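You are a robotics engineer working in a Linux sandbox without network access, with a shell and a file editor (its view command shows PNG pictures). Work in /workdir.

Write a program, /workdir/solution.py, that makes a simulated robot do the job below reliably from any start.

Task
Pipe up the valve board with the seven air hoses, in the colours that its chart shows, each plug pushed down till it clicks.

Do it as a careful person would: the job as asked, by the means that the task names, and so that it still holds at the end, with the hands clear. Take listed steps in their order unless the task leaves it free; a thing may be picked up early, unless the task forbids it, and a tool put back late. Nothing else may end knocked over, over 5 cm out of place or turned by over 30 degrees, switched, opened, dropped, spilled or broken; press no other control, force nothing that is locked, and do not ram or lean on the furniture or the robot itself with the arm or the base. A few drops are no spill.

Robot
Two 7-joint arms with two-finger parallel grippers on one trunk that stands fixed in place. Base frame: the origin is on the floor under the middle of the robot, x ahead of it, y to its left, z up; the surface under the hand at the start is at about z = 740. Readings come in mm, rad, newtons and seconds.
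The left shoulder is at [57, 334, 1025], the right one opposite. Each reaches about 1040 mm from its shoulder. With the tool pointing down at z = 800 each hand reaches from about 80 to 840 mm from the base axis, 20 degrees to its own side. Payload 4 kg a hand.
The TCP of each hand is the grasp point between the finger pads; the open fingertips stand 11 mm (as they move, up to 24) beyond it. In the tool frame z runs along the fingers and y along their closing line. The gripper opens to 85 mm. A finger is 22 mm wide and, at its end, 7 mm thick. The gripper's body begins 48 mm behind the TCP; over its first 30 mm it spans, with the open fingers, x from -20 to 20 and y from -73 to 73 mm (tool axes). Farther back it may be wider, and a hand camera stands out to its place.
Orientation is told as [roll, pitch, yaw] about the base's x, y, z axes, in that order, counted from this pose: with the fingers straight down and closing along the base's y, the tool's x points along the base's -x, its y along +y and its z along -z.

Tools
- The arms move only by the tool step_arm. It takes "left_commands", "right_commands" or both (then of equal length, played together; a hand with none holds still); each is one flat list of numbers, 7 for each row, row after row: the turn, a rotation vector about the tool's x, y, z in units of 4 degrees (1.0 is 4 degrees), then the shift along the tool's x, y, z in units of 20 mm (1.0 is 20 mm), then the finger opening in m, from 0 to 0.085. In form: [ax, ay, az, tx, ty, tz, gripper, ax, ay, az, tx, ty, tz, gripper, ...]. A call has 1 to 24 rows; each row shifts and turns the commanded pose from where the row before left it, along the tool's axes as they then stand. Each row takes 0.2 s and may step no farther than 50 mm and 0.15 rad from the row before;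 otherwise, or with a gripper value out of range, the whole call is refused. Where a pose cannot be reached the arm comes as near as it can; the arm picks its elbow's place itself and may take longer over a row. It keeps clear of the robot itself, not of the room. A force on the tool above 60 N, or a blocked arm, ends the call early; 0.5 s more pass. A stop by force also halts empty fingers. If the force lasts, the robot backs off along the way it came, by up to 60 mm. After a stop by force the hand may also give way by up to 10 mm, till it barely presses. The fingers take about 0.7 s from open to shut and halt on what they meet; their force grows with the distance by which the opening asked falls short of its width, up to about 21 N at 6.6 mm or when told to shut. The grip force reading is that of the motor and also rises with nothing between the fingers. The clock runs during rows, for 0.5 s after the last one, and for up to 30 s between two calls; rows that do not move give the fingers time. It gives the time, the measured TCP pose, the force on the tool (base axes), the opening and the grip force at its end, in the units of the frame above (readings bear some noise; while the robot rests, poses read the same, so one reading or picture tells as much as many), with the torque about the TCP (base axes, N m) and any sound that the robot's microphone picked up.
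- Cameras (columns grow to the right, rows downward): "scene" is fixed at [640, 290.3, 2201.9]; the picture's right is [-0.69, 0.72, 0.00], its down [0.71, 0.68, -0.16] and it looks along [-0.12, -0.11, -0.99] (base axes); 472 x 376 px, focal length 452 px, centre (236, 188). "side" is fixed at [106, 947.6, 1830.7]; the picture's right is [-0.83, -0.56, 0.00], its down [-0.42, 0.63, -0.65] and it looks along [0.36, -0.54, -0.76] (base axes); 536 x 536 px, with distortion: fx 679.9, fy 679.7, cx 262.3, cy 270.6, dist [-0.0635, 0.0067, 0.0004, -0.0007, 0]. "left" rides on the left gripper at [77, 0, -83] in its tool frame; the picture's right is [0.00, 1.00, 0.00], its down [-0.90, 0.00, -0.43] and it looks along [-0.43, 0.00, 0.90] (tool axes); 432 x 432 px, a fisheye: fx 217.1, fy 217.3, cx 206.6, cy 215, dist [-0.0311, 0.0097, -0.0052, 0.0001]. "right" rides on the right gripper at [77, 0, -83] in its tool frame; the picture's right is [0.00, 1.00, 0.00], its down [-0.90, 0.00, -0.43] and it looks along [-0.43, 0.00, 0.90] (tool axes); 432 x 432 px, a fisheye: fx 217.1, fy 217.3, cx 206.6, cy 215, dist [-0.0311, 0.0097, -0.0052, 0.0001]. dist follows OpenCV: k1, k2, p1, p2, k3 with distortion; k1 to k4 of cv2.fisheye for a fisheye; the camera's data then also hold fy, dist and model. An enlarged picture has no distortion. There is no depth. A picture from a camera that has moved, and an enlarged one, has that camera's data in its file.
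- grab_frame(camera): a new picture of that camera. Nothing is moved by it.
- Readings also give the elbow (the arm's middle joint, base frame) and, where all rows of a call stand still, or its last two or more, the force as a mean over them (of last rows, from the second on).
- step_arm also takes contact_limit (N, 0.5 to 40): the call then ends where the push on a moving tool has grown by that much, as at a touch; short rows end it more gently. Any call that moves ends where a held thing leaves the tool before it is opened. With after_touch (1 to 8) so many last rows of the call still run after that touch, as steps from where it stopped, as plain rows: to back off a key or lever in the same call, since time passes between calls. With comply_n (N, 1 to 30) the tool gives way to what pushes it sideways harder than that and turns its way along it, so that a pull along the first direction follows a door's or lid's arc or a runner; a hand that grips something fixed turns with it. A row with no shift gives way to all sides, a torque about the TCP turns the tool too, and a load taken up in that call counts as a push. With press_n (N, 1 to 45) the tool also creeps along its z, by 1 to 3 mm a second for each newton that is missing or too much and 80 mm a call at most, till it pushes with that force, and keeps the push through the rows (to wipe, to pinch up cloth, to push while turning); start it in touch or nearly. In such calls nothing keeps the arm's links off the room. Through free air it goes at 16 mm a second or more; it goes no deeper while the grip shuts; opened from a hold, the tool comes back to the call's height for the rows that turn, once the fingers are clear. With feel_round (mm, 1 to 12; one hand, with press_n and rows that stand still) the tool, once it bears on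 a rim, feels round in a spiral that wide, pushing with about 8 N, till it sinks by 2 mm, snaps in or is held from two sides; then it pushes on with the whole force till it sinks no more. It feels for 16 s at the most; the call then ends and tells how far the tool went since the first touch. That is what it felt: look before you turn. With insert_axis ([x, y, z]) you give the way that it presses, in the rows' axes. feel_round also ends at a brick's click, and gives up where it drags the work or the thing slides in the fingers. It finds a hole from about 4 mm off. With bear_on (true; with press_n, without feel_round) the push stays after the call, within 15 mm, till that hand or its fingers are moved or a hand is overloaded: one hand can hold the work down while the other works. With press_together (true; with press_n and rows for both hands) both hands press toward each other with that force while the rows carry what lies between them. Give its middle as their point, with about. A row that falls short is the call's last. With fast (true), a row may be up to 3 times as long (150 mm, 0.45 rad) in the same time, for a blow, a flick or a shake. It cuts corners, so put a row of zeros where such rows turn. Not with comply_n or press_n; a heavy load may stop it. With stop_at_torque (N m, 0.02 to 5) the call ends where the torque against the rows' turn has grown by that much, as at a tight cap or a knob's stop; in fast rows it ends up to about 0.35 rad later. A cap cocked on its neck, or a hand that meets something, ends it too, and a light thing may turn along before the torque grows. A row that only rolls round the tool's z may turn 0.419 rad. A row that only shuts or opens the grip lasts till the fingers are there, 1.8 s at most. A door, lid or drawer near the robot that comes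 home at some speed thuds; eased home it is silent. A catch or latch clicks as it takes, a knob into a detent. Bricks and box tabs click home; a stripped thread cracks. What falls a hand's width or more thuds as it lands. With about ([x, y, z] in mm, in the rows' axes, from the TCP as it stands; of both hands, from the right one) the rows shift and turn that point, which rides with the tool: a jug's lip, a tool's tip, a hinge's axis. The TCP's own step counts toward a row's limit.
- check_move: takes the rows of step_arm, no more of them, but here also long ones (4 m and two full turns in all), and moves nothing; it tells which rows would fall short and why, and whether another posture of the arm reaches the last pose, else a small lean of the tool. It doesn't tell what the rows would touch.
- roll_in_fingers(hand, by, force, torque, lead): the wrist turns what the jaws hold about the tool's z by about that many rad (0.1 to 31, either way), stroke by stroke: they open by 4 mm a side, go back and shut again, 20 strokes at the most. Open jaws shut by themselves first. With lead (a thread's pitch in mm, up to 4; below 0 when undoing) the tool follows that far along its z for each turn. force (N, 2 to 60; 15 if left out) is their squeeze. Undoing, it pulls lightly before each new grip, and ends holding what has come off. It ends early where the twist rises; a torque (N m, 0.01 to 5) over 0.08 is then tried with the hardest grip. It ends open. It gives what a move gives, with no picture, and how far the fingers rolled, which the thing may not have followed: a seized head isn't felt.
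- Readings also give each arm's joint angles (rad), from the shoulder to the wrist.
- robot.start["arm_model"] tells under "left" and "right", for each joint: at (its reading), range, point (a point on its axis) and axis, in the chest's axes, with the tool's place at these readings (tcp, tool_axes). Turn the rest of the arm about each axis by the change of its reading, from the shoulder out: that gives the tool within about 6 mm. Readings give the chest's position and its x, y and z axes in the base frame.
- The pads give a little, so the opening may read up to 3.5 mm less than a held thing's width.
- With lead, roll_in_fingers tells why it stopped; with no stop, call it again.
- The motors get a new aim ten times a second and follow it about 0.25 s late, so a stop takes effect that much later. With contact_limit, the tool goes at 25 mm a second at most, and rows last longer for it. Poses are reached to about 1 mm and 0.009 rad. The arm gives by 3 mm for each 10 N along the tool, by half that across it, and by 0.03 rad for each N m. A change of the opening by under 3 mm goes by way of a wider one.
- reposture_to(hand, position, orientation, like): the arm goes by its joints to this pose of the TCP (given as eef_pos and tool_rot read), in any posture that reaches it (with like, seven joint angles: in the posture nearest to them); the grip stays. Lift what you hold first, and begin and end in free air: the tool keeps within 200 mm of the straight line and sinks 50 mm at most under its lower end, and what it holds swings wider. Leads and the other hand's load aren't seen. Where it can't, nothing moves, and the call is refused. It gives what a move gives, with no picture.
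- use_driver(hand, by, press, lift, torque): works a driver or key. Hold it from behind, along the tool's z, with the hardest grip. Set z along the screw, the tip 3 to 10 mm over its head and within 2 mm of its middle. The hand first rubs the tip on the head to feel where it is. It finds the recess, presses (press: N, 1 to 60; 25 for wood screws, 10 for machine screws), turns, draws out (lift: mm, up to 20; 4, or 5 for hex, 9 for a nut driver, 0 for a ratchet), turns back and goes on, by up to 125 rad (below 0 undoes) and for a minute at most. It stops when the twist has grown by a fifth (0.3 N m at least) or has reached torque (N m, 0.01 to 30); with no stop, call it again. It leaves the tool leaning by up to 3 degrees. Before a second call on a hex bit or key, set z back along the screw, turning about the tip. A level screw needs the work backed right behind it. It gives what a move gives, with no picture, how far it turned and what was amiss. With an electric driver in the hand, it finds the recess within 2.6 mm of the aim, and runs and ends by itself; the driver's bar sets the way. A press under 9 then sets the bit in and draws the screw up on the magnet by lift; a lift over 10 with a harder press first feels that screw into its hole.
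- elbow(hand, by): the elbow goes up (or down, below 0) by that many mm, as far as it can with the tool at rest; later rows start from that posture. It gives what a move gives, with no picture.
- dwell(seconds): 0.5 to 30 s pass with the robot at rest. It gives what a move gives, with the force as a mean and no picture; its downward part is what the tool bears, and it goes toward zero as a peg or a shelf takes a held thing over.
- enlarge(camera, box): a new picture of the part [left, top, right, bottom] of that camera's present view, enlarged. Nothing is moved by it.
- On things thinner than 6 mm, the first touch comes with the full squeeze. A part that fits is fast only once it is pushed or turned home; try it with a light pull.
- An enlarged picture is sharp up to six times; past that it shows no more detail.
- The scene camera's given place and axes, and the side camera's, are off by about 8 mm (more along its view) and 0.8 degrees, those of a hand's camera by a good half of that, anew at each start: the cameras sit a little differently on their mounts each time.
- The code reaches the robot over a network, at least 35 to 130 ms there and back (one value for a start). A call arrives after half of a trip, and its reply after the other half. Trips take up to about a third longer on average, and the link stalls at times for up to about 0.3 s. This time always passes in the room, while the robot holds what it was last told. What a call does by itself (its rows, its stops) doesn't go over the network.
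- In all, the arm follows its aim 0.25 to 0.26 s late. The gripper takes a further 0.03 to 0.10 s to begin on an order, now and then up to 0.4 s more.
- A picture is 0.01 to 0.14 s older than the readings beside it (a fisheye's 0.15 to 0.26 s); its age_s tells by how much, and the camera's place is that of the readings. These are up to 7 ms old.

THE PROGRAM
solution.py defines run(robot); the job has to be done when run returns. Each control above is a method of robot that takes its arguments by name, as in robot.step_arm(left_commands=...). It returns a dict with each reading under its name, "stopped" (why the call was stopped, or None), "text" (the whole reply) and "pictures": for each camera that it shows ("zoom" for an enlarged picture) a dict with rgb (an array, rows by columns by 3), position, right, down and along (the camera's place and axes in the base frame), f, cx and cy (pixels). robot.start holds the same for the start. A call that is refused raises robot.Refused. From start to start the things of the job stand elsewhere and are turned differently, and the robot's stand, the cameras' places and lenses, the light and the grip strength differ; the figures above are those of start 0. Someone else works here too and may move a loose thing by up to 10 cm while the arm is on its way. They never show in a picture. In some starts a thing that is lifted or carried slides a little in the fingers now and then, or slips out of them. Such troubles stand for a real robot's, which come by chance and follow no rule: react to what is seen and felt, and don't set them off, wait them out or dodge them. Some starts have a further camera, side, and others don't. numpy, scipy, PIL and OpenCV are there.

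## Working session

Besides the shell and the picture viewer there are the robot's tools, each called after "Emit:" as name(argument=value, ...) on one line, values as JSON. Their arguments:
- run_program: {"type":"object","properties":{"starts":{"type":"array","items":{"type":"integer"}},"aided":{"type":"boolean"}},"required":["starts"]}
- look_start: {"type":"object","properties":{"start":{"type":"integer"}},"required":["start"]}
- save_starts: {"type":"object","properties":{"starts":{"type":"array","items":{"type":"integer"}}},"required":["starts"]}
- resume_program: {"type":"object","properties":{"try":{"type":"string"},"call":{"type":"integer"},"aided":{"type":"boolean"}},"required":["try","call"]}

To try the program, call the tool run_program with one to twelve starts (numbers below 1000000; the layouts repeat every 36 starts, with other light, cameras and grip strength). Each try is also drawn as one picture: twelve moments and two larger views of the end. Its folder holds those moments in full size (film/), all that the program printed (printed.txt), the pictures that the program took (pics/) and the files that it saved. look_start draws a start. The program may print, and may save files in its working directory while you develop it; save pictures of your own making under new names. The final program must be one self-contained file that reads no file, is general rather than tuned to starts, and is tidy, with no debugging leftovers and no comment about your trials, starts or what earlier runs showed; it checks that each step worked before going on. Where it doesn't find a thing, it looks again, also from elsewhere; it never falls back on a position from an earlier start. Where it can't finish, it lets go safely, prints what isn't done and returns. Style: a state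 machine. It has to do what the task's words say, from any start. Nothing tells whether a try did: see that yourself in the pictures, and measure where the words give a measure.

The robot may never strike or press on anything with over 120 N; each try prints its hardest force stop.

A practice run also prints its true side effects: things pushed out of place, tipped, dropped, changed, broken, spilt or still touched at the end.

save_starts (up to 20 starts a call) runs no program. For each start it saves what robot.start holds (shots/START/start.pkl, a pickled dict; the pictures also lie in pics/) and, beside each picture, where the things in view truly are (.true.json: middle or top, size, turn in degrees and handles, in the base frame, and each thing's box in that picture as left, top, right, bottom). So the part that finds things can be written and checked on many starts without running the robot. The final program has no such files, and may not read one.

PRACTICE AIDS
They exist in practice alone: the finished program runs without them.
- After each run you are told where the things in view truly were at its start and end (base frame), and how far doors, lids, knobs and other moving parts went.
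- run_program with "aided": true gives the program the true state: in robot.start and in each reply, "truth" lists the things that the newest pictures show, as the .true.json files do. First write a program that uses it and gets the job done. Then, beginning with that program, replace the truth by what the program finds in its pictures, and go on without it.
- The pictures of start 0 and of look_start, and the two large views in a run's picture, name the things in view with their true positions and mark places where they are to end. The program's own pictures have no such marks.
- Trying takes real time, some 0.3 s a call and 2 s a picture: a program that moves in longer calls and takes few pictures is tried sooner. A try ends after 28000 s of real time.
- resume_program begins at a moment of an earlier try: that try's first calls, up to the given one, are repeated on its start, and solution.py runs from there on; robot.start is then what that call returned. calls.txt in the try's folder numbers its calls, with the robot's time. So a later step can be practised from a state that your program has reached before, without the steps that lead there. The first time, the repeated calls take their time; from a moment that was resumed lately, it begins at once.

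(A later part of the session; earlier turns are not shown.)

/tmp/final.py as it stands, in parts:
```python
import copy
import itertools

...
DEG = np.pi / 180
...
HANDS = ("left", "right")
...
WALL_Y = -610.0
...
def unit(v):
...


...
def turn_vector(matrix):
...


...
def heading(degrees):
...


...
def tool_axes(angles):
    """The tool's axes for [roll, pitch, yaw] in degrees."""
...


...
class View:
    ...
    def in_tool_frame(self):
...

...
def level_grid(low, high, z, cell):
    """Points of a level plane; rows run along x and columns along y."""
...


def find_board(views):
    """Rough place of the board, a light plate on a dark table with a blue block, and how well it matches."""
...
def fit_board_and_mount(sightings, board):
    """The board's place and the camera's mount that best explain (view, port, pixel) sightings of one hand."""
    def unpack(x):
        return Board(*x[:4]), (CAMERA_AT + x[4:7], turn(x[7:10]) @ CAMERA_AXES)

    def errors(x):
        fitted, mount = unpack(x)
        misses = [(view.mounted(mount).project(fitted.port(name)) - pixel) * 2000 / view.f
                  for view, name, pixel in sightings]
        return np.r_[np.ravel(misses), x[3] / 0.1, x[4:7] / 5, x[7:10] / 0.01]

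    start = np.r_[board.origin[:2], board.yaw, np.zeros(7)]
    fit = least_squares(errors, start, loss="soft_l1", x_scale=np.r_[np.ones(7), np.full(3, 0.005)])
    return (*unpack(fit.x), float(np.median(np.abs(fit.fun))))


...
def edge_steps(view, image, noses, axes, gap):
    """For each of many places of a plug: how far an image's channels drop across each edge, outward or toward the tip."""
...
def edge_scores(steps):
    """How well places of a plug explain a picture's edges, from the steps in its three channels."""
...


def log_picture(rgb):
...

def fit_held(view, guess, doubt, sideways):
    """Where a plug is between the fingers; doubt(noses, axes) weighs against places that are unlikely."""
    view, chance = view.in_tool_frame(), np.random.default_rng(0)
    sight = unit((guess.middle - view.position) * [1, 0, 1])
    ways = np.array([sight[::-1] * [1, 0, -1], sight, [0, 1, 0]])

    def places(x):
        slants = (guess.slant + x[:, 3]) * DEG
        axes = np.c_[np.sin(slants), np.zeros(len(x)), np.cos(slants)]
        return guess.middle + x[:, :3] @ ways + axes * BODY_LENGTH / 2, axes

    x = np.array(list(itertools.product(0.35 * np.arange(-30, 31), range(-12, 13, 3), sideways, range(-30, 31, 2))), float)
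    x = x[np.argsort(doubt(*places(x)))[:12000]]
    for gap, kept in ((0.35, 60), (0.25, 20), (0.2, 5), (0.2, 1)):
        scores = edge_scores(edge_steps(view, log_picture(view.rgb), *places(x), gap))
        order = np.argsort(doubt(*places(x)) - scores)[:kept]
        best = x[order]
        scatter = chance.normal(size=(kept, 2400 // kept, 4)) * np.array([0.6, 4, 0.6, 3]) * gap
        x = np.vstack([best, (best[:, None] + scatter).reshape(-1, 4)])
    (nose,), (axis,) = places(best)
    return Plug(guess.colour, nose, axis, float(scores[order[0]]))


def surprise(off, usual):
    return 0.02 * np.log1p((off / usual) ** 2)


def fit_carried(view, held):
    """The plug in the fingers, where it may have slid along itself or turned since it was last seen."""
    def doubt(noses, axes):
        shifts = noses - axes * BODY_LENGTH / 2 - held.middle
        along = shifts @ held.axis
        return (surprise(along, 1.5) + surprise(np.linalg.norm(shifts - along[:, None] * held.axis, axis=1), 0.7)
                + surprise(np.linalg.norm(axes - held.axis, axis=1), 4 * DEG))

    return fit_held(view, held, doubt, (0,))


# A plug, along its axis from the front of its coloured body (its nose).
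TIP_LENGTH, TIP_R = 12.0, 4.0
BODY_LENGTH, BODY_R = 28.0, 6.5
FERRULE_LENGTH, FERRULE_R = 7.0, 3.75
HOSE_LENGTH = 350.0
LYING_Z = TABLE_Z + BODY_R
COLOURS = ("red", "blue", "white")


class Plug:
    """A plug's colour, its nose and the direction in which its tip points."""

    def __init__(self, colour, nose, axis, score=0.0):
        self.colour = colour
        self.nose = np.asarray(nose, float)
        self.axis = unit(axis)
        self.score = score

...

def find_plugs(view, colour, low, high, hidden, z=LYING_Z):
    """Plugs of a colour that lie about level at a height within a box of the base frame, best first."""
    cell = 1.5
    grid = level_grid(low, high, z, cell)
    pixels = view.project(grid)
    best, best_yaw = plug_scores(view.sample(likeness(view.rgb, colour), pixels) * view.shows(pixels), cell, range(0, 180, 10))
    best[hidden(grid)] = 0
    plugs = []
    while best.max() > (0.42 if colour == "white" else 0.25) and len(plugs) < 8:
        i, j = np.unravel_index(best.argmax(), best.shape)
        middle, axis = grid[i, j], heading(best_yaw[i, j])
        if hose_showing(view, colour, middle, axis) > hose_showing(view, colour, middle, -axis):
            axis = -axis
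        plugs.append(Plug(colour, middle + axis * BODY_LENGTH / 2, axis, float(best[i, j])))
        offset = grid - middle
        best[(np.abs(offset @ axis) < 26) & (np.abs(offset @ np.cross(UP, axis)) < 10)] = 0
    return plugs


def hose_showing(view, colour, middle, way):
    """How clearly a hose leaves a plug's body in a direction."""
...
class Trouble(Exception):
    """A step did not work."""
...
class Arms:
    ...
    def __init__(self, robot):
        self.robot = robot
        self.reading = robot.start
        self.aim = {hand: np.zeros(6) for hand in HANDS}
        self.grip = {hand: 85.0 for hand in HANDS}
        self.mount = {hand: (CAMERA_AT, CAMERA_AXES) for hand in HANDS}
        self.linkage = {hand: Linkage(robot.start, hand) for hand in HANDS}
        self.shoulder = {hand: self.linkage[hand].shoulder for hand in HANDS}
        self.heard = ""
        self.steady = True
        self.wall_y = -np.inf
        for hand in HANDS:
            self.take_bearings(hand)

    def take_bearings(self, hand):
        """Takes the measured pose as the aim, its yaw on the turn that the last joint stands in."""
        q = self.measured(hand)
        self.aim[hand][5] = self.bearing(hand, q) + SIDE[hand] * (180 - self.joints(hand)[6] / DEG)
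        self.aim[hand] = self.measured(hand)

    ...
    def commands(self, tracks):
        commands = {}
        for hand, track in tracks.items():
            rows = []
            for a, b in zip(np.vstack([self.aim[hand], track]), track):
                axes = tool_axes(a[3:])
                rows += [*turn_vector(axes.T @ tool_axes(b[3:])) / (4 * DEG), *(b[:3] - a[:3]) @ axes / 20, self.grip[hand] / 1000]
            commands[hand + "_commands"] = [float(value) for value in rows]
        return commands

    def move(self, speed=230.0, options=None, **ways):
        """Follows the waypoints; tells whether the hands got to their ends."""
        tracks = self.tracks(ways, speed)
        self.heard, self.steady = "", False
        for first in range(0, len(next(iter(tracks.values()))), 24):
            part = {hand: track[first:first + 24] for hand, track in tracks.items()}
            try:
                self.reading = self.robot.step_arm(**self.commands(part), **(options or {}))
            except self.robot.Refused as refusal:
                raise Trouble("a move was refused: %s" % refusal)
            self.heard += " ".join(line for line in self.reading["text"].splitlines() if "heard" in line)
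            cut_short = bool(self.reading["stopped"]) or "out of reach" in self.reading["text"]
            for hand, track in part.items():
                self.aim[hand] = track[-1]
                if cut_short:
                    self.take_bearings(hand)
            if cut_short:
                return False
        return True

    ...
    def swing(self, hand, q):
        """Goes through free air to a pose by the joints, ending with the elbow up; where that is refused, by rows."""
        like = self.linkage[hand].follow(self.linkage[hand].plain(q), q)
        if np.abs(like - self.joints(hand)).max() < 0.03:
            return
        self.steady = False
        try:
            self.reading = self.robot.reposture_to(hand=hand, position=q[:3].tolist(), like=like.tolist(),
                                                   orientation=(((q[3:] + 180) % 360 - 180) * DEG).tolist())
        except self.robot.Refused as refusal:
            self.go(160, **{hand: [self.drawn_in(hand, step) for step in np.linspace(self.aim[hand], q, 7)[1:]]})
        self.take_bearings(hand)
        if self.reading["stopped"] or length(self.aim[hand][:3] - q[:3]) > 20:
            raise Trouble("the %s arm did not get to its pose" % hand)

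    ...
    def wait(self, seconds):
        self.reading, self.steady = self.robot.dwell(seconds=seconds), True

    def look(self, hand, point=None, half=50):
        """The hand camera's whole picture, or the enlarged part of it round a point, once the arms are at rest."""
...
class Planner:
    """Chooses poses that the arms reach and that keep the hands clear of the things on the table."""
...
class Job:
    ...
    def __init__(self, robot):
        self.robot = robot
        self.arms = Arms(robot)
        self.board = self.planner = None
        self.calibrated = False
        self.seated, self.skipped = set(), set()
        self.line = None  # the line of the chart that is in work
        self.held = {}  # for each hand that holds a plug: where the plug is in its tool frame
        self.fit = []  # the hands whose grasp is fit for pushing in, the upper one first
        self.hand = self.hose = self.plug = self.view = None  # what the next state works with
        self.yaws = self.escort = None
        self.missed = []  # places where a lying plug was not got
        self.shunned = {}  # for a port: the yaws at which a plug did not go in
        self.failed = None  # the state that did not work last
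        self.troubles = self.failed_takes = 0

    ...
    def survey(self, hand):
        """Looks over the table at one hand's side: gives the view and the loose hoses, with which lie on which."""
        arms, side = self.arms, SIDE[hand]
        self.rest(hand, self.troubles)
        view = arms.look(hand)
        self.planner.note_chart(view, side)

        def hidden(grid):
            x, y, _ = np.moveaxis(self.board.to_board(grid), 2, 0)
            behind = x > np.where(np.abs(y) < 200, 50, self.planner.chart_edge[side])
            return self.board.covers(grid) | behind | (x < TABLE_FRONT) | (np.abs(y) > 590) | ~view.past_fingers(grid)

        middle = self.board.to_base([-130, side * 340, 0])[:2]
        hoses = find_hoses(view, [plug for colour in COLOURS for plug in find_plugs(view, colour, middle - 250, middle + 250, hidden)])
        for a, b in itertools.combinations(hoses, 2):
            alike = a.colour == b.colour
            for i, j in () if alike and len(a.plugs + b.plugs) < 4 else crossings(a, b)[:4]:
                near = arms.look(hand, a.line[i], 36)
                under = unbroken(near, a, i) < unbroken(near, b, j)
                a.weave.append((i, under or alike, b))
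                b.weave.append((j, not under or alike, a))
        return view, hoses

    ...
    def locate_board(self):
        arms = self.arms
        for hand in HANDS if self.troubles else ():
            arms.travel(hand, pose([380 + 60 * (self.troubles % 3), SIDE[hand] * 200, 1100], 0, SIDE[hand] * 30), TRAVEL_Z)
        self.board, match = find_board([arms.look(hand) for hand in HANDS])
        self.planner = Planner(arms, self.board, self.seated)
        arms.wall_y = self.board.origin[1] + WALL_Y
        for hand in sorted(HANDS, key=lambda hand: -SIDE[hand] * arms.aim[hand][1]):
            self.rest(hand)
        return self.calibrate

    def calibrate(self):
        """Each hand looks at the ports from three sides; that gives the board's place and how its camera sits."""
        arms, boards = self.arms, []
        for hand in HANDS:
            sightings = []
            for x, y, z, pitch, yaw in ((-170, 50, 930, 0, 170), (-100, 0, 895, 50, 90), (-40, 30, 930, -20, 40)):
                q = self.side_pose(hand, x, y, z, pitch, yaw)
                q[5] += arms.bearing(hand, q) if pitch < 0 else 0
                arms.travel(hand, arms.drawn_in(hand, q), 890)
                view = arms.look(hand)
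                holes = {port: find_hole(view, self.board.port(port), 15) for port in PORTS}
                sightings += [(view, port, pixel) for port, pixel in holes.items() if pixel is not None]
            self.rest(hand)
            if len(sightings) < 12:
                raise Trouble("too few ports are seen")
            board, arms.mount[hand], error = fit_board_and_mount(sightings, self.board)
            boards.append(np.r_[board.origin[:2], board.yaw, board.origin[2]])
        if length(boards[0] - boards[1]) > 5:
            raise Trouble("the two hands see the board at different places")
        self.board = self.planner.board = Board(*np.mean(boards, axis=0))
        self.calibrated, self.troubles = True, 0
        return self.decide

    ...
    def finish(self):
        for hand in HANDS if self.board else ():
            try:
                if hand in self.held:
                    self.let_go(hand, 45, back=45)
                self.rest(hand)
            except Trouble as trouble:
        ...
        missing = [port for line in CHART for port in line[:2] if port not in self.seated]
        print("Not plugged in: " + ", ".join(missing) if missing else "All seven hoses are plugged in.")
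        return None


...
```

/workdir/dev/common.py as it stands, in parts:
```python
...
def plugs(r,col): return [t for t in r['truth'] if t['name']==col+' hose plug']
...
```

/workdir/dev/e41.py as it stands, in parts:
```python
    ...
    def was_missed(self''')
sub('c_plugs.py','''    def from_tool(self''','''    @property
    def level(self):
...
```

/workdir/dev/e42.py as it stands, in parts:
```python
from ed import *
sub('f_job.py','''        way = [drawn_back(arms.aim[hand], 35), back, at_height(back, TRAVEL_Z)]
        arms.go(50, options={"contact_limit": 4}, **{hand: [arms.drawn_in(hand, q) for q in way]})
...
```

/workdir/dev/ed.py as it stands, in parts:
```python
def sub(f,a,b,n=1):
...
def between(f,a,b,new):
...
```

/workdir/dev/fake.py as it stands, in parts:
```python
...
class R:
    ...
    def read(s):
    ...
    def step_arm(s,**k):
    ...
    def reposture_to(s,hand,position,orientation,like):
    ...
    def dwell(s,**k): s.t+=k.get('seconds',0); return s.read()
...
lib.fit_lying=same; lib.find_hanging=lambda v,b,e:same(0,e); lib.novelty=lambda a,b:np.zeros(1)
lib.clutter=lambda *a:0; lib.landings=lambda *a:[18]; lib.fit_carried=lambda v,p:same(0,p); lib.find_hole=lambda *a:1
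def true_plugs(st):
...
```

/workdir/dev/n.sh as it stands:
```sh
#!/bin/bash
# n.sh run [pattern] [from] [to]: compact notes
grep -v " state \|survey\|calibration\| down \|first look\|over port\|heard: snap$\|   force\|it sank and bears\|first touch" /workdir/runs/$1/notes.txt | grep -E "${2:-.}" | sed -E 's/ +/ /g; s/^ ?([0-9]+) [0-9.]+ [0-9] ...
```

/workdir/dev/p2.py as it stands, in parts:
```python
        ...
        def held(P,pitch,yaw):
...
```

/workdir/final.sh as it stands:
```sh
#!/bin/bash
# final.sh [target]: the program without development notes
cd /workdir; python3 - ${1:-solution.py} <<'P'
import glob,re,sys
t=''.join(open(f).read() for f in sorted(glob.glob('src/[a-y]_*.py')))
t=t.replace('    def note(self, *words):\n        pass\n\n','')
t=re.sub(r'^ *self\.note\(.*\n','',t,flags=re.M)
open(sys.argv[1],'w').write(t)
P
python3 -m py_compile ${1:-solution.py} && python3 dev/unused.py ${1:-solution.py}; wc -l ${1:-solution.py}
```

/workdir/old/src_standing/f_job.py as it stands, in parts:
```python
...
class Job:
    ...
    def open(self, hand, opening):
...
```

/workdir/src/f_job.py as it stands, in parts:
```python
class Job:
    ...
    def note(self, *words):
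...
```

```bash
cd /workdir && cat > dev/e43.py <<'E'
from ed import *
sub('a_geometry.py','import copy\n','''"""Pipes up the valve board with its seven air hoses. Lengths are in mm and angles in degrees."""

import copy
''')
sub('f_job.py','''        self.board, match = find_board([arms.look(hand) for hand in HANDS])
        self.note("board", self.board.origin, self.board.yaw, match)
        self.planner = Planner(arms, self.board, self.seated)
        arms.wall_y = self.board.origin[1] + WALL_Y
''','''        board, match = find_board([arms.look(hand) for hand in HANDS])
        self.note("board", board.origin, board.yaw, match)
        if match < 0.5:
            raise Trouble("the board is not seen")
        self.board, self.planner = board, Planner(arms, board, self.seated)
        arms.wall_y = board.origin[1] + WALL_Y
''')
sub('f_job.py','''            boards.append(np.r_[board''','''            if error > 3:
                raise Trouble("the ports that are seen do not fit the board")
            boards.append(np.r_[board''')
sub('b_board.py','''sightings of one hand."""''','''sightings, and what error is left."""''')
sub('f_job.py','        self.yaws = self.escort = None\n','        self.yaws = {}  # for each hand: its yaw while it carries a plug upright\n')
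between('c_held.py','def fit_held(',None,'''def surprise(off, usual):
    return 0.02 * np.log1p((off / usual) ** 2)


def fit_held(view, held):
    """The plug in the fingers, where it may have slid along itself or turned since it was last seen."""
    view, chance = view.in_tool_frame(), np.random.default_rng(0)
    sight = unit((held.middle - view.position) * [1, 0, 1])
    ways = np.array([sight[::-1] * [1, 0, -1], sight, [0, 1, 0]])

    def places(x):
        slants = (held.slant + x[:, 3]) * DEG
        axes = np.c_[np.sin(slants), np.zeros(len(x)), np.cos(slants)]
        return held.middle + x[:, :3] @ ways + axes * BODY_LENGTH / 2, axes

    def doubt(noses, axes):
        shifts = noses - axes * BODY_LENGTH / 2 - held.middle
        along = shifts @ held.axis
        return (surprise(along, 1.5) + surprise(np.linalg.norm(shifts - along[:, None] * held.axis, axis=1), 0.7)
                + surprise(np.linalg.norm(axes - held.axis, axis=1), 4 * DEG))

    x = np.array(list(itertools.product(0.35 * np.arange(-30, 31), range(-12, 13, 3), [0], range(-30, 31, 2))), float)
    x = x[np.argsort(doubt(*places(x)))[:12000]]
    for gap, kept in ((0.35, 60), (0.25, 20), (0.2, 5), (0.2, 1)):
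        scores = edge_scores(edge_steps(view, log_picture(view.rgb), *places(x), gap))
        order = np.argsort(doubt(*places(x)) - scores)[:kept]
        best = x[order]
        scatter = chance.normal(size=(kept, 2400 // kept, 4)) * np.array([0.6, 4, 0.6, 3]) * gap
        x = np.vstack([best, (best[:, None] + scatter).reshape(-1, 4)])
    (nose,), (axis,) = places(best)
    return Plug(held.colour, nose, axis, float(scores[order[0]]))
''')
sub('f_job.py','fit_carried(','fit_held(')
sub('c_plugs.py','''def find_plugs(view, colour, low, high, hidden, z=LYING_Z):
    """Plugs of a colour that lie about level at a height within a box of the base frame, best first."""
    cell = 1.5
    grid = level_grid(low, high, z, cell)''','''def find_plugs(view, colour, middle, hidden):
    """Plugs of a colour that lie on the table round a place, best first; hidden(points) tells where none is sought."""
    cell = 1.5
    grid = level_grid(middle - 250, middle + 250, LYING_Z, cell)''')
sub('c_plugs.py','''        middle, axis = grid[i, j], heading(best_yaw[i, j])
        if hose_showing(view, colour, middle, axis) > hose_showing(view, colour, middle, -axis):
            axis = -axis
        plugs.append(Plug(colour, middle + axis * BODY_LENGTH / 2, axis, float(best[i, j])))
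        offset = grid - middle
''','''        place, axis = grid[i, j], heading(best_yaw[i, j])
        if hose_showing(view, colour, place, axis) > hose_showing(view, colour, place, -axis):
            axis = -axis
        plugs.append(Plug(colour, place + axis * BODY_LENGTH / 2, axis, float(best[i, j])))
        offset = grid - place
''')
sub('f_job.py','find_plugs(view, colour, middle - 250, middle + 250, hidden)','find_plugs(view, colour, middle, hidden)')
# sounds
sub('d_arms.py','''        self.heard = ""
        self.steady = True
''','''        self.heard = ""  # since the last move began
        self.popped = False  # whether a plug was ever heard to come out of its port
        self.steady = True
''')
sub('d_arms.py','''    def take_bearings(self''','''    def read(self, reply):
        self.reading = reply
        self.heard += " ".join(line for line in reply["text"].splitlines() if "heard" in line)
        self.popped |= "pop" in self.heard

    def take_bearings(self''')
sub('d_arms.py','self.reading = self.robot.step_arm(**self.commands(part), **(options or {}))','self.read(self.robot.step_arm(**self.commands(part), **(options or {})))')
sub('d_arms.py','''            self.heard += " ".join(line for line in self.reading["text"].splitlines() if "heard" in line)
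''','')
sub('d_arms.py','''            self.reading = self.robot.reposture_to(hand=hand, position=q[:3].tolist(), like=like.tolist(),
                                                   orientation=(((q[3:] + 180) % 360 - 180) * DEG).tolist())''','''            self.read(self.robot.reposture_to(hand=hand, position=q[:3].tolist(), like=like.tolist(),
                                              orientation=(((q[3:] + 180) % 360 - 180) * DEG).tolist()))''')
sub('d_arms.py','''        self.reading, self.steady = self.robot.dwell(seconds=seconds), True''','''        self.read(self.robot.dwell(seconds=seconds))
        self.steady = True''')
sub('d_arms.py','''                rows += [*turn_vector(axes.T @ tool_axes(b[3:])) / (4 * DEG), *(b[:3] - a[:3]) @ axes / 20, self.grip[hand] / 1000]
''','''                turned, moved = turn_vector(axes.T @ tool_axes(b[3:])), (b[:3] - a[:3]) @ axes
                rows += [*turned / (4 * DEG), *moved / 20, self.grip[hand] / 1000]
''')
sub('f_job.py','''        print("Not plugged in: " + ", ".join(missing) if missing else "All seven hoses are plugged in.")
''','''        print("Not plugged in: " + ", ".join(missing) if missing else "All fourteen plugs have clicked into their ports.")
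        if self.arms.popped:
            print("Not done: a plug was heard to come out of its port again.")
''')
E
./py dev/e43.py; sed -i 's/lib.fit_carried=/lib.fit_held=/' dev/fake.py; ./final.sh /tmp/final.py; awk 'length>128 {print FILENAME": "FNR": "$0}' /tmp/final.py
```

```text
unused ['_', '__init__']
long lines [1407, 1428, 1571, 1574, 1575]
1705 /tmp/final.py
/tmp/final.py: 1153:         """While a hand plugs in at a yaw: the way from its plug to the other one, and the yaw of the hand that holds that up."""
/tmp/final.py: 1156:         for (back, up), toward, turned in itertools.product(((100, 225), (150, 190), (190, 150)), (10, 25, 40), (0, 15, 30, 45)):
/tmp/final.py: 1407:                     cost = self.planner.best_grasp(hand, plug)[0] + 300 * clutter(view, self.board, plug) + 50 * max(0.7 - plug.score, 0)
/tmp/final.py: 1428:             pinches.append((cost + 400 * clutter(self.view, self.board, piece) + 4 * i, self.planner.grasp_pose(hand, piece, roll)))
/tmp/final.py: 1430:             swept = sum(clutter(self.view, self.board, plug.shifted(share * distance * way)) * share for share in (0.33, 0.67, 1))
/tmp/final.py: 1484:             arms.move(options={"contact_limit": 5}, **{hand: shifted(arms.aim[hand], (3 * np.sign(shift) - shift) * plug.level)})
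/tmp/final.py: 1529:         looks = viewing_poses(expected, self.station_yaw(hand))[::SIDE[self.valve_hand] * (1 if hand != self.valve_hand else -1)]
/tmp/final.py: 1571:         yaw = self.planner.best_insertion(self.hand, self.held[self.hand], name, SIDE[self.hand] * 270, self.shunned.get(name, ()))
/tmp/final.py: 1574:         for speed, places in ((160, [np.r_[place[:2], CROSSING_Z] for place in (self.nose(self.hand), port)]), (100, [port + 20 * UP])):
/tmp/final.py: 1575:             self.carry(speed, **{hand: [self.upright(hand, place + (hand == other) * escort) for place in places] for hand in HANDS})
/tmp/final.py: 1593:         """Sets the plug's tip into its port, by feel where it meets the rim; a hose that lies over the port is brushed aside."""
```

```bash
cd /workdir && grep MOVED runs/038*/notes.txt | cut -c6-120; cat > dev/i2.py <<'E'
import re,glob,sys,numpy as np
np.set_printoptions(precision=1,suppress=True,linewidth=160)
D=[];E=[]
for f in sorted(glob.glob('/workdir/runs/%s*/notes.txt'%sys.argv[1])):
    last={}; cur=None
    for l in open(f):
        if 'in hand' in l:
            h=l.split()[5]; x=[float(v) for v in re.findall(r'-?\d+\.?\d*',l.split('<')[1])]
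            if 'taken' in l: last[h]=x
            elif 'expected' not in l and h in last: cur=[x[0]-last[h][0],x[2]-last[h][2],x[5]-last[h][5],x[6]]; D.append(cur)
        if ' entered ' in l and cur:
            z=float(re.findall(r'-?\d+\.?\d*',l.split('[')[1])[2]); E.append(z)
            if z>11.6: print(f[14:-10],' '.join(l.split()[:1]+l.split()[4:6]),z,np.array(cur))
print(len(D)); print(np.percentile(D,[0,2,10,50,90,98,100],axis=0).T); print(np.histogram(E,[0,8,9,10,11,12,13,20])[0])
E
python3 dev/i2.py 038; grep -c "STOP\|TROUB" runs/038*/notes.txt | tr '\n' ' '; W=110 dev/n.sh 038_start42 "TROUB|taken|heard|way " | head -40 | grep -A3 -B3 TROUB
```

```text
038_start48/notes.txt:342 513.5  662 in hand right MOVED <white [ 9.2  0.2 31.8] az0 dip-49 sl41 s0.73>
038_start46 438 SLIDE BACK 11.9 [ 0.1 -0.4  0.   0.7]
038_start46 635 3B [-0.2 12.1 [ 0.6 -0.2  2.   0.7]
038_start46 876 P [-0.1 12.1 [ 0.2 -0.2  1.   0.7]
038_start79 498 SLIDE OUT 12.2 [0.8 0.  2.  0.7]
038_start85 130 RAM OUT 12.9 [ 0.1 -0.2  0.   0.7]
170
[[-0.6 -0.4 -0.2  0.1  0.9  1.4  2.1]
 [-0.9 -0.8 -0.5 -0.2  0.   0.2  0.6]
 [-3.  -2.  -1.   0.   3.   5.6  8. ]
 [ 0.6  0.6  0.7  0.7  0.8  0.8  0.8]]
[56 26 25 36 23  4  0]
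runs/038_start39/notes.txt:5 runs/038_start40/notes.txt:8 runs/038_start42/notes.txt:8 runs/038_start44/notes.txt:10 runs/038_start45/notes.txt:8 runs/038_start46/notes.txt:8 runs/038_start47/notes.txt:6 runs/038_start48/notes.txt:3 runs/038_start52/notes.txt:9 runs/038_start79/notes.txt:7 runs/038_start85/notes.txt:8 runs/038_start98/notes.txt:6 28 way 0 2A <blue [595. 282.9 746.5] az-90 dip0 s0.91> left 0.0
38 >> heard: thud
38 TROUBLE row 10 (left hand): the held thing left the tool
45 way -40 2A <blue [614.5 275.4 746.5] az-90 dip0 s0.83> left 0.0
83 in hand right taken <blue [ 8.4 0.2 33.1] az0 dip-58 sl32 s0.73>
117 in hand left taken <blue [ 8.9 0. 33.2] az0 dip-58 sl32 s0.75>
--
140 pushed RAM OUT 0 [-0.7 0.5 -0.4] heard: snap [ 0.9 -11.5 22.8]
149 way 0 2B <white [ 498.1 -196.8 746.5] az80 dip-0 s0.83> right 0.0
194 in hand left taken <white [ 8.6 0. 33. ] az0 dip-59 sl31 s0.71>
197 TROUBLE the right hand has no plug in its fingers
222 in hand right taken <white [ 9. 0.1 33.3] az0 dip-57 sl33 s0.74>
232 pushed 2B 0 [-0.5 -0.6 -0.5] heard: snap [-1.8 -2.4 15.7]
246 pushed RAM BACK 0 [-0.5 0. -0.6] heard: snap [ 1.5 1. -0.6]
```

```bash
cd /workdir && ls && wc -l src/*.py && cat final.sh build.sh && ./final.sh /tmp/final_try.py
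```

```text
__pycache__
build.sh
dev
final.sh
old
pics
py
runs
shots
solution.py
src
start0
v
  195 src/a_geometry.py
   78 src/b_board.py
   60 src/c_hanging.py
   70 src/c_held.py
  206 src/c_plugs.py
  126 src/c_runs.py
  247 src/d_arms.py
  185 src/e_plan.py
  569 src/f_job.py
 1736 total
#!/bin/bash
# final.sh [target]: the program without development notes
cd /workdir; python3 - ${1:-solution.py} <<'P'
import glob,re,sys
t=''.join(open(f).read() for f in sorted(glob.glob('src/[a-y]_*.py')))
t=t.replace('    def note(self, *words):\n        pass\n\n','')
t=re.sub(r'^ *self\.note\(.*\n','',t,flags=re.M)
open(sys.argv[1],'w').write(t)
P
python3 -m py_compile ${1:-solution.py} && python3 dev/unused.py ${1:-solution.py}; wc -l ${1:-solution.py}
#!/bin/bash
# build.sh ["run:call run:call ..."] [xfile] -> development build, optionally able to resume the job states saved at those calls
cd /workdir; cat src/[a-y]_*.py dev/hooks.py > solution.py
if [ -n "$1" ]; then python3 - $1 <<'P'
import sys,pickle,base64,numpy as np
out={}
for a in sys.argv[1:]:
    run,call=a.split(':'); call=int(call); d='/workdir/runs/'+run; S=[s for s in pickle.load(open(d+'/states.pkl','rb')) if s[0]==call][0]
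    log=pickle.load(open(d+'/log.pkl','rb')); st={k:v for k,v in log[0][2].items() if k!='truth'}
    st['pictures']={k:{**v,'rgb':np.zeros((432,432,0),np.uint8)} for k,v in st['pictures'].items() if k in('left','right','scene')}
    clock=[r['clock'] for _,_,r in log[:call+1] if 'clock' in r][-1]; out[clock]=(S[1],S[2],st); print(a,'resume at',S[1],clock)
t=open('solution.py').read().replace('#RESUME','RESUME=%r'%base64.b64encode(pickle.dumps(out))); open('solution.py','w').write(t)
P
fi
[ -n "$2" ] && cat dev/$2.py >> solution.py
python3 -m py_compile solution.py && wc -l solution.py
unused ['_', '__init__']
long lines [1407, 1428, 1571, 1574, 1575]
1705 /tmp/final_try.py
```

```bash
cd /workdir && cat src/a_geometry.py src/b_board.py src/c_hanging.py src/c_held.py
```

```text
"""Pipes up the valve board with its seven air hoses. Lengths are in mm and angles in degrees."""

import copy
import itertools

import cv2
import numpy as np
from scipy.optimize import least_squares
from scipy.spatial.transform import Rotation

DEG = np.pi / 180
UP = np.array([0.0, 0.0, 1.0])
HANDS = ("left", "right")
OTHER = {"left": "right", "right": "left"}
SIDE = {"left": 1, "right": -1}

# The chart, in the order of work: each line's valve port, its other port, its hose's colour, and the hand for the valve.
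CHART = [("2A", "RAM OUT", "blue", "left"), ("2B", "RAM BACK", "white", "right"), ("1B", "SLIDE BACK", "white", "left"),
         ("1A", "SLIDE OUT", "blue", "left"), ("3A", "CLAMP OUT", "blue", "right"), ("P", "AIR", "red", "left"),
         ("3B", "CLAMP BACK", "white", "right")]

# The board: x and y from port 2A (x toward the chart), z as in the base frame.
TABLE_Z = 740.0
PLATE_Z = 750.0
PLATE = (-245.0, 45.0, -185.0, 190.0)
PORTS = {"P": (0, 155, 789), "1A": (0, 100, 789), "1B": (0, 60, 789), "2A": (0, 0, 789),
         "2B": (0, -40, 789), "3A": (0, -100, 789), "3B": (0, -140, 789),
         "AIR": (-124, 155.3, 796.7), "RAM OUT": (-99, 80, 799), "RAM BACK": (-184, 80, 799),
         "SLIDE OUT": (-99, -20, 799), "SLIDE BACK": (-164, -20, 799),
         "CLAMP OUT": (-99, -120, 799), "CLAMP BACK": (-144, -120, 799)}
HOLE_R = 4.0
TABLE_FRONT = -315.0
WALL_Y = -610.0

WRIST_ROOM = 85.0  # what the wrist's middle keeps from the wall
WRIST = 310.0  # from the TCP back to the wrist
UPPER_ARM, FOREARM = 421.0, 314.0
REACH = 726.0  # the longest way from shoulder to wrist

# The hand camera in the tool frame: its place and its right, down and along axes as columns.
CAMERA_AT = np.array([77.0, 0.0, -83.0])
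CAMERA_AXES = np.array([[0, -0.9026, -0.4305], [1, 0, 0], [0, -0.4305, 0.9026]])


def unit(v):
    v = np.asarray(v, float)
    return v / np.linalg.norm(v, axis=-1, keepdims=True)


def length(v):
    return float(np.linalg.norm(v))


def turn(vector):
    return Rotation.from_rotvec(vector).as_matrix()


def turn_vector(matrix):
    return Rotation.from_matrix(matrix).as_rotvec()


def angle_between(a, b):
    return float(np.degrees(np.arccos(np.clip(unit(a) @ unit(b), -1, 1))))


def heading(degrees):
    return np.array([np.cos(degrees * DEG), np.sin(degrees * DEG), 0.0])


def azimuth(v):
    return float(np.degrees(np.arctan2(v[1], v[0])))


def tool_axes(angles):
    """The tool's axes for [roll, pitch, yaw] in degrees."""
    return Rotation.from_euler("xyz", angles, degrees=True).as_matrix() * [-1, 1, -1]


def pose(point, pitch, yaw, tool_point=(0, 0, 0), roll=0.0):
    """The pose [x, y, z, roll, pitch, yaw] that brings a point of the tool to a point of the room."""
    angles = [roll, pitch, yaw]
    return np.r_[np.asarray(point, float) - tool_axes(angles) @ tool_point, angles]


def pose_of(position, axes, yaw):
    """The pose for a TCP and the tool's axes, its yaw on the turn nearest to a given one."""
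    angles = Rotation.from_matrix(axes * [-1, 1, -1]).as_euler("xyz", degrees=True)
    return on_turn(np.r_[position, angles], yaw)


def on_turn(q, yaw):
    return np.r_[q[:5], q[5] + 360 * np.round((yaw - q[5]) / 360)]


def at_height(q, z):
    return np.r_[q[:2], z, q[3:]]


def drawn_back(q, by):
    return shifted(q, -by * tool_axes(q[3:])[:, 2])


def shifted(q, by):
    return q + np.r_[by, 0, 0, 0]


def wrist(q):
    return q[:3] - WRIST * tool_axes(q[3:])[:, 2]


class Board:
    """Where the valve board lies."""

    def __init__(self, x, y, yaw, z=0.0):
        self.origin = np.array([x, y, z], float)
        self.yaw = yaw
        self.axes = turn(UP * yaw * DEG)

    def to_base(self, points):
        return np.asarray(points, float) @ self.axes.T + self.origin

    def to_board(self, points):
        return (np.asarray(points, float) - self.origin) @ self.axes

    def port(self, name):
        return self.to_base(PORTS[name])

    def covers(self, points):
        x, y, _ = np.moveaxis(self.to_board(points), -1, 0)
        return (x > PLATE[0]) & (x < PLATE[1]) & (y > PLATE[2]) & (y < PLATE[3])

    def floor(self, points):
        """The height of the table or the plate under points."""
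        return np.where(self.covers(points), PLATE_Z, TABLE_Z)


class View:
    """A hand camera's picture with the tool pose that it was taken from."""

    def __init__(self, picture, tcp, mount=(CAMERA_AT, CAMERA_AXES)):
        self.picture = picture
        self.rgb = picture["rgb"]
        self.f = picture["f"]
        self.focal = np.array([picture["f"], picture.get("fy", picture["f"])])
        self.centre = np.array([picture["cx"], picture["cy"]])
        self.fisheye = picture.get("model") == "fisheye"
        self.tcp = np.asarray(tcp, float)
        self.tool = np.column_stack([picture[k] for k in ("right", "down", "along")]) @ CAMERA_AXES.T
        self.position = self.tcp + self.tool @ mount[0]
        self.axes = self.tool @ mount[1]

    def mounted(self, mount):
        return View(self.picture, self.tcp, mount)

    def project(self, points):
        d = (np.asarray(points, float) - self.position) @ self.axes
        if not self.fisheye:
            return self.centre + self.focal * d[..., :2] / np.maximum(d[..., 2:], 1e-3)
        r = np.maximum(np.hypot(d[..., 0], d[..., 1]), 1e-9)
        t = np.minimum(np.arctan2(r, d[..., 2]), 1.5)
        bent = t * np.polyval(np.r_[self.picture["dist"][::-1], 1], t * t)
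        return self.centre + self.focal * d[..., :2] * (bent / r)[..., None]

    def rays(self):
        """For an enlarged picture: the line of sight of each pixel."""
        pixels = np.dstack(np.meshgrid(*map(np.arange, self.rgb.shape[1::-1]))) + 0.5
        return unit(np.dstack([(pixels - self.centre) / self.focal, np.ones(self.rgb.shape[:2])]) @ self.axes.T)

    def shows(self, pixels, margin=2):
        height, width = self.rgb.shape[:2]
        inside = np.all((pixels >= margin) & (pixels <= np.array([width, height]) - 1 - margin), axis=-1)
        if self.fisheye:
            inside &= np.linalg.norm(pixels - self.centre, axis=-1) < 0.5 * width
        return inside

    def past_fingers(self, points):
        """Whether points are seen clear of the hand's own fingers."""
        d = (points - self.position) @ self.tool
        return d[..., 0] > -0.57 * d[..., 2]

    def in_tool_frame(self):
        view = copy.copy(self)
        view.position, view.axes = (self.position - self.tcp) @ self.tool, self.tool.T @ self.axes
        return view

    def sample(self, image, pixels):
        """Values of an image of this view at an array (rows, columns, 2) of pixel places."""
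        places = (pixels - 0.5).astype(np.float32)
        return cv2.remap(image, places[..., 0], places[..., 1], cv2.INTER_LINEAR, borderMode=cv2.BORDER_REPLICATE)


def level_grid(low, high, z, cell):
    """Points of a level plane; rows run along x and columns along y."""
    x, y = np.meshgrid(np.arange(low[0], high[0], cell), np.arange(low[1], high[1], cell), indexing="ij")
    return np.dstack([x, y, np.full_like(x, z, dtype=float)])


def find_board(views):
    """Rough place of the board, a light plate on a dark table with a blue block, and how well it matches."""
    cell = 4.0
    grid = level_grid((100, -700), (1200, 700), PLATE_Z, cell)
    light, blue, count = (np.zeros(grid.shape[:2], np.float32) for _ in range(3))
    for view in views:
        pixels = view.project(grid)
        seen = view.shows(pixels)
        grey = view.sample(view.rgb, pixels).min(axis=2).astype(np.float32)
        light += seen * np.clip((grey - 125) / 30, -1, 1)
        rgb = view.sample(view.rgb, view.project(grid + UP * 30)).astype(np.float32)
        blue += seen * np.clip((rgb[..., 2] - rgb[..., 0] - 20) / 30, 0, 1)
        count += seen
    light, blue = light / np.maximum(count, 1), blue / np.maximum(count, 1)
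    half = 80
    spots = level_grid((-half * cell,) * 2, ((half + 1) * cell,) * 2, 0, cell)
    best = (-np.inf, None)
    for yaw in np.arange(-30, 30.1, 2):
        x, y, _ = np.moveaxis(Board(0, 0, yaw).to_board(spots), 2, 0)
        depth = np.minimum(x - PLATE[0], np.minimum(y - PLATE[2], PLATE[3] - y))
        rim = (np.sign(depth) * (np.abs(depth) < 24) * (x < -20)).astype(np.float32)
        block = (np.hypot(x - PORTS["AIR"][0], y - PORTS["AIR"][1]) < 22).astype(np.float32)
        score = (cv2.filter2D(light, -1, rim / np.abs(rim).sum(), borderType=cv2.BORDER_CONSTANT)
                 + 0.3 * cv2.filter2D(blue, -1, block / block.sum(), borderType=cv2.BORDER_CONSTANT))
        i, j = np.unravel_index(score.argmax(), score.shape)
        if score[i, j] > best[0]:
            best = (float(score[i, j]), Board(*grid[i, j, :2], yaw))
    return best[1], best[0]


def find_hole(view, guess, reach):
    """The pixel of a port's dark hole within reach (mm) of a guessed place, or None."""
    cell = 0.25
    half = reach + 8
    grid = level_grid(guess[:2] - half, guess[:2] + half, guess[2], cell)
    pixels = view.project(grid)
    if not view.shows(view.project(guess), 15):
        return None
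    grey = view.sample(view.rgb, pixels).astype(np.float32).mean(axis=2)
    radius = np.hypot(*np.mgrid[-28:29, -28:29]) * cell
    match = cv2.matchTemplate(grey, np.clip(radius - HOLE_R, -0.5, 0.5).astype(np.float32), cv2.TM_CCOEFF_NORMED,
                              mask=(radius < 7).astype(np.float32))
    match = np.nan_to_num(match, posinf=0)
    i, j = np.unravel_index(match.argmax(), match.shape)
    if match[i, j] < 0.75:
        return None
    centre = grid[i + 28, j + 28]
    spokes = np.array([heading(a) for a in range(0, 360, 10)])
    steps = np.arange(2.5, 5.55, 0.1)
    whole = view.rgb.astype(np.float32).mean(axis=2)
    for _ in range(2):
        profile = view.sample(whole, view.project(centre + spokes[:, None] * steps[:, None]))
        rise = np.maximum(np.diff(profile, axis=1), 0) ** 2 + 1e-6
        rim = rise @ (steps[:-1] + 0.05) / rise.sum(axis=1)
        design = np.c_[spokes[:, :2], np.ones(len(spokes))]
        fit = np.linalg.lstsq(design, rim, rcond=None)[0]
        centre = centre + np.r_[fit[:2], 0]
    if np.std(rim - design @ fit) > 0.15 or abs(fit[2] - HOLE_R) > 0.5:
        return None
    return view.project(centre)


def fit_board_and_mount(sightings, board):
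    """The board's place and the camera's mount that best explain (view, port, pixel) sightings, and what error is left."""
    def unpack(x):
        return Board(*x[:4]), (CAMERA_AT + x[4:7], turn(x[7:10]) @ CAMERA_AXES)

    def errors(x):
        fitted, mount = unpack(x)
        misses = [(view.mounted(mount).project(fitted.port(name)) - pixel) * 2000 / view.f
                  for view, name, pixel in sightings]
        return np.r_[np.ravel(misses), x[3] / 0.1, x[4:7] / 5, x[7:10] / 0.01]

    start = np.r_[board.origin[:2], board.yaw, np.zeros(7)]
    fit = least_squares(errors, start, loss="soft_l1", x_scale=np.r_[np.ones(7), np.full(3, 0.005)])
    return (*unpack(fit.x), float(np.median(np.abs(fit.fun))))


def novelty(view, before):
    """How much each pixel of an enlarged view differs from an earlier view from about the same place."""
    now = view.rgb.astype(np.float32)
    behind = view.sample(before.rgb.astype(np.float32), before.project(view.position + 350 * view.rays()))
    behind *= np.median((now + 1) / (behind + 1))
    try:
        warp = cv2.findTransformECC(now.mean(axis=2), behind.mean(axis=2), np.eye(2, 3, dtype=np.float32), cv2.MOTION_AFFINE,
                                    (cv2.TERM_CRITERIA_COUNT, 8, 0), None, 3)[1]
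        behind = cv2.warpAffine(behind, warp, now.shape[1::-1], flags=cv2.INTER_LINEAR | cv2.WARP_INVERSE_MAP,
                                borderMode=cv2.BORDER_REPLICATE)
    except cv2.error:
        pass
    return np.linalg.norm(cv2.GaussianBlur(log_picture(now) - log_picture(behind), (0, 0), 0.6), axis=2)


def hanging_sights(view, change, expected):
    """Lines of sight to what looks most like an upright plug near an expected place."""
    sight = unit(expected.middle - view.position)
    up, right = np.mgrid[-36:33:1.0, -100:100:1.0]
    across = unit(np.cross(UP, sight))
    grid = expected.middle + up[..., None] * np.cross(sight, across) + right[..., None] * across
    pixels = view.project(grid)
    broad = cv2.morphologyEx(change, cv2.MORPH_OPEN, np.ones((5, 5), np.uint8))
    tint = view.sample(broad / (broad + 0.1), pixels) * view.shows(pixels)
    score = np.max([plug_scores(tint, cell, (-24, -12, 0, 12, 24))[0] for cell in (0.9, 1.1, 1.3)], axis=0)
    peaks = np.argwhere((score == cv2.dilate(score, np.ones((11, 11), np.uint8))) & (score > 0.03))
    return sorted(((score[i, j], unit(grid[i, j] - view.position)) for i, j in peaks), key=lambda sight: -sight[0])[:5]


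def hanging_scores(view, change, noses, axes, gap):
    """How well places of a plug explain the edges in a view and the outline of what is new in it."""
    steps = edge_steps(view, np.dstack([log_picture(view.rgb), change]), noses, axes, gap)
    outline = np.delete(steps[..., 3], range(1, len(RIMS)), axis=1)
    return 0.6 * edge_scores(steps[..., :3]) + 0.4 * np.mean(outline / (np.abs(outline) + 0.12), axis=1)


def find_hanging(views, befores, expected):
    """The plug that has come to hang near an expected place: found where its sights in two views cross, then fitted."""
    changes, guesses, chance = [novelty(*pair) for pair in zip(views, befores)], [], np.random.default_rng(0)

    def doubt(middles):
        return np.sum(((middles - expected.middle) / [400, 400, 90]) ** 2, axis=-1)

    for (a, one), (b, other) in itertools.product(*(hanging_sights(*pair, expected) for pair in zip(views, changes))):
        steps = np.linalg.lstsq(np.c_[one, -other], views[1].position - views[0].position, rcond=None)[0]
        ends = views[0].position + steps[0] * one, views[1].position + steps[1] * other
        guesses.append((length(ends[0] - ends[1]) / 20 + 4 * doubt(np.mean(ends, axis=0)) - a - b, np.mean(ends, axis=0)))
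    middles = [middle for _, middle in sorted(guesses, key=lambda guess: guess[0])[:4]] + [expected.middle]
    best = np.c_[middles, np.zeros((len(middles), 2))]
    for gap, scatter, kept in ((1.4, 3.0, 60), (1.1, 1.4, 40), (0.8, 0.9, 20), (0.6, 0.5, 10), (0.45, 0.3, 5), (0.4, 0.15, 1)):
        steps = chance.normal(size=(len(best), 4000 // len(best), 5)) * scatter * np.array([0.8, 0.8, 1.3, 0.05, 0.05])
        x = np.vstack([best, (best[:, None] + steps).reshape(-1, 5)])
        axes = unit(np.c_[x[:, 3:], -np.ones(len(x))])
        noses = x[:, :3] + axes * BODY_LENGTH / 2
        scores = np.array([hanging_scores(*pair, noses, axes, gap) for pair in zip(views, changes)])
        order = np.argsort(doubt(x[:, :3]) - scores.mean(axis=0))[:kept]
        best = x[order]
    return Plug(expected.colour, noses[order[0]], axes[order[0]], float(scores[:, order[0]].min()))


# The edges of a plug that is seen from behind and aside. Rims: station, radius, weight, and whether the side toward
# the hose is the lighter one (1) or may be either (0). Sides: two stations and a radius.
RIMS = ((11.6, 2.9, 0.6, 0), (-0.6, 6.6, 1.5, 0), (-26.7, 6.0, 0.7, 1), (-28.3, 5.9, 0.7, 0), (-28.1, 3.7, 0.7, 0),
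        (-34.7, 3.35, 1.5, 1))
SIDES = ((4, 10, 3.5), (-6, -2, 6.25), (-26, -15, 6.0), (-34, -30, 3.55))


def plug_edges():
    """Points along the edges and their normals, each as station, way toward the camera and way aside."""
    angles, zero = np.linspace(-1.1, 1.1, 9), np.zeros(9)
    edges = [(np.c_[zero + s, r * np.cos(angles), r * np.sin(angles)], np.c_[zero + 1, zero, zero]) for s, r, _, _ in RIMS]
    edges += [(np.c_[np.linspace(a, b, 9), zero + r * r / 130, zero + sign * r], np.c_[zero, zero, zero + sign])
              for a, b, r in SIDES for sign in (-1, 1)]
    return np.array(edges).swapaxes(0, 1).reshape(2, -1, 3)


def edge_steps(view, image, noses, axes, gap):
    """For each of many places of a plug: how far an image's channels drop across each edge, outward or toward the tip."""
    points, normals = plug_edges()
    image = cv2.GaussianBlur(image, (0, 0), 0.6 * gap * view.f / length(noses.mean(axis=0) - view.position))
    aside = unit(np.cross(axes, view.position - noses))
    frames = np.stack([axes, np.cross(aside, axes), aside], axis=1)
    rear, front = (view.sample(image, view.project(noses[:, None] + (points + k * normals) @ frames)) for k in (-gap, gap))
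    return (rear - front).reshape(len(noses), len(points) // 9, 9, -1).mean(axis=2)


def edge_scores(steps):
    """How well places of a plug explain a picture's edges, from the steps in its three channels."""
    weights, signed = np.r_[np.array(RIMS)[:, 2:], [(0.35, 0)] * 2 * len(SIDES)].T
    sizes = np.linalg.norm(steps, axis=2) * (steps.sum(axis=2) * signed >= 0)
    return sizes / (sizes + 0.12) @ weights / weights.sum()


def log_picture(rgb):
    return np.log(rgb.astype(np.float32) + 20)


def surprise(off, usual):
    return 0.02 * np.log1p((off / usual) ** 2)


def fit_held(view, held):
    """The plug in the fingers, where it may have slid along itself or turned since it was last seen."""
    view, chance = view.in_tool_frame(), np.random.default_rng(0)
    sight = unit((held.middle - view.position) * [1, 0, 1])
    ways = np.array([sight[::-1] * [1, 0, -1], sight, [0, 1, 0]])

    def places(x):
        slants = (held.slant + x[:, 3]) * DEG
        axes = np.c_[np.sin(slants), np.zeros(len(x)), np.cos(slants)]
        return held.middle + x[:, :3] @ ways + axes * BODY_LENGTH / 2, axes

    def doubt(noses, axes):
        shifts = noses - axes * BODY_LENGTH / 2 - held.middle
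        along = shifts @ held.axis
        return (surprise(along, 1.5) + surprise(np.linalg.norm(shifts - along[:, None] * held.axis, axis=1), 0.7)
                + surprise(np.linalg.norm(axes - held.axis, axis=1), 4 * DEG))

    x = np.array(list(itertools.product(0.35 * np.arange(-30, 31), range(-12, 13, 3), [0], range(-30, 31, 2))), float)
    x = x[np.argsort(doubt(*places(x)))[:12000]]
    for gap, kept in ((0.35, 60), (0.25, 20), (0.2, 5), (0.2, 1)):
        scores = edge_scores(edge_steps(view, log_picture(view.rgb), *places(x), gap))
        order = np.argsort(doubt(*places(x)) - scores)[:kept]
        best = x[order]
        scatter = chance.normal(size=(kept, 2400 // kept, 4)) * np.array([0.6, 4, 0.6, 3]) * gap
        x = np.vstack([best, (best[:, None] + scatter).reshape(-1, 4)])
    (nose,), (axis,) = places(best)
    return Plug(held.colour, nose, axis, float(scores[order[0]]))
```

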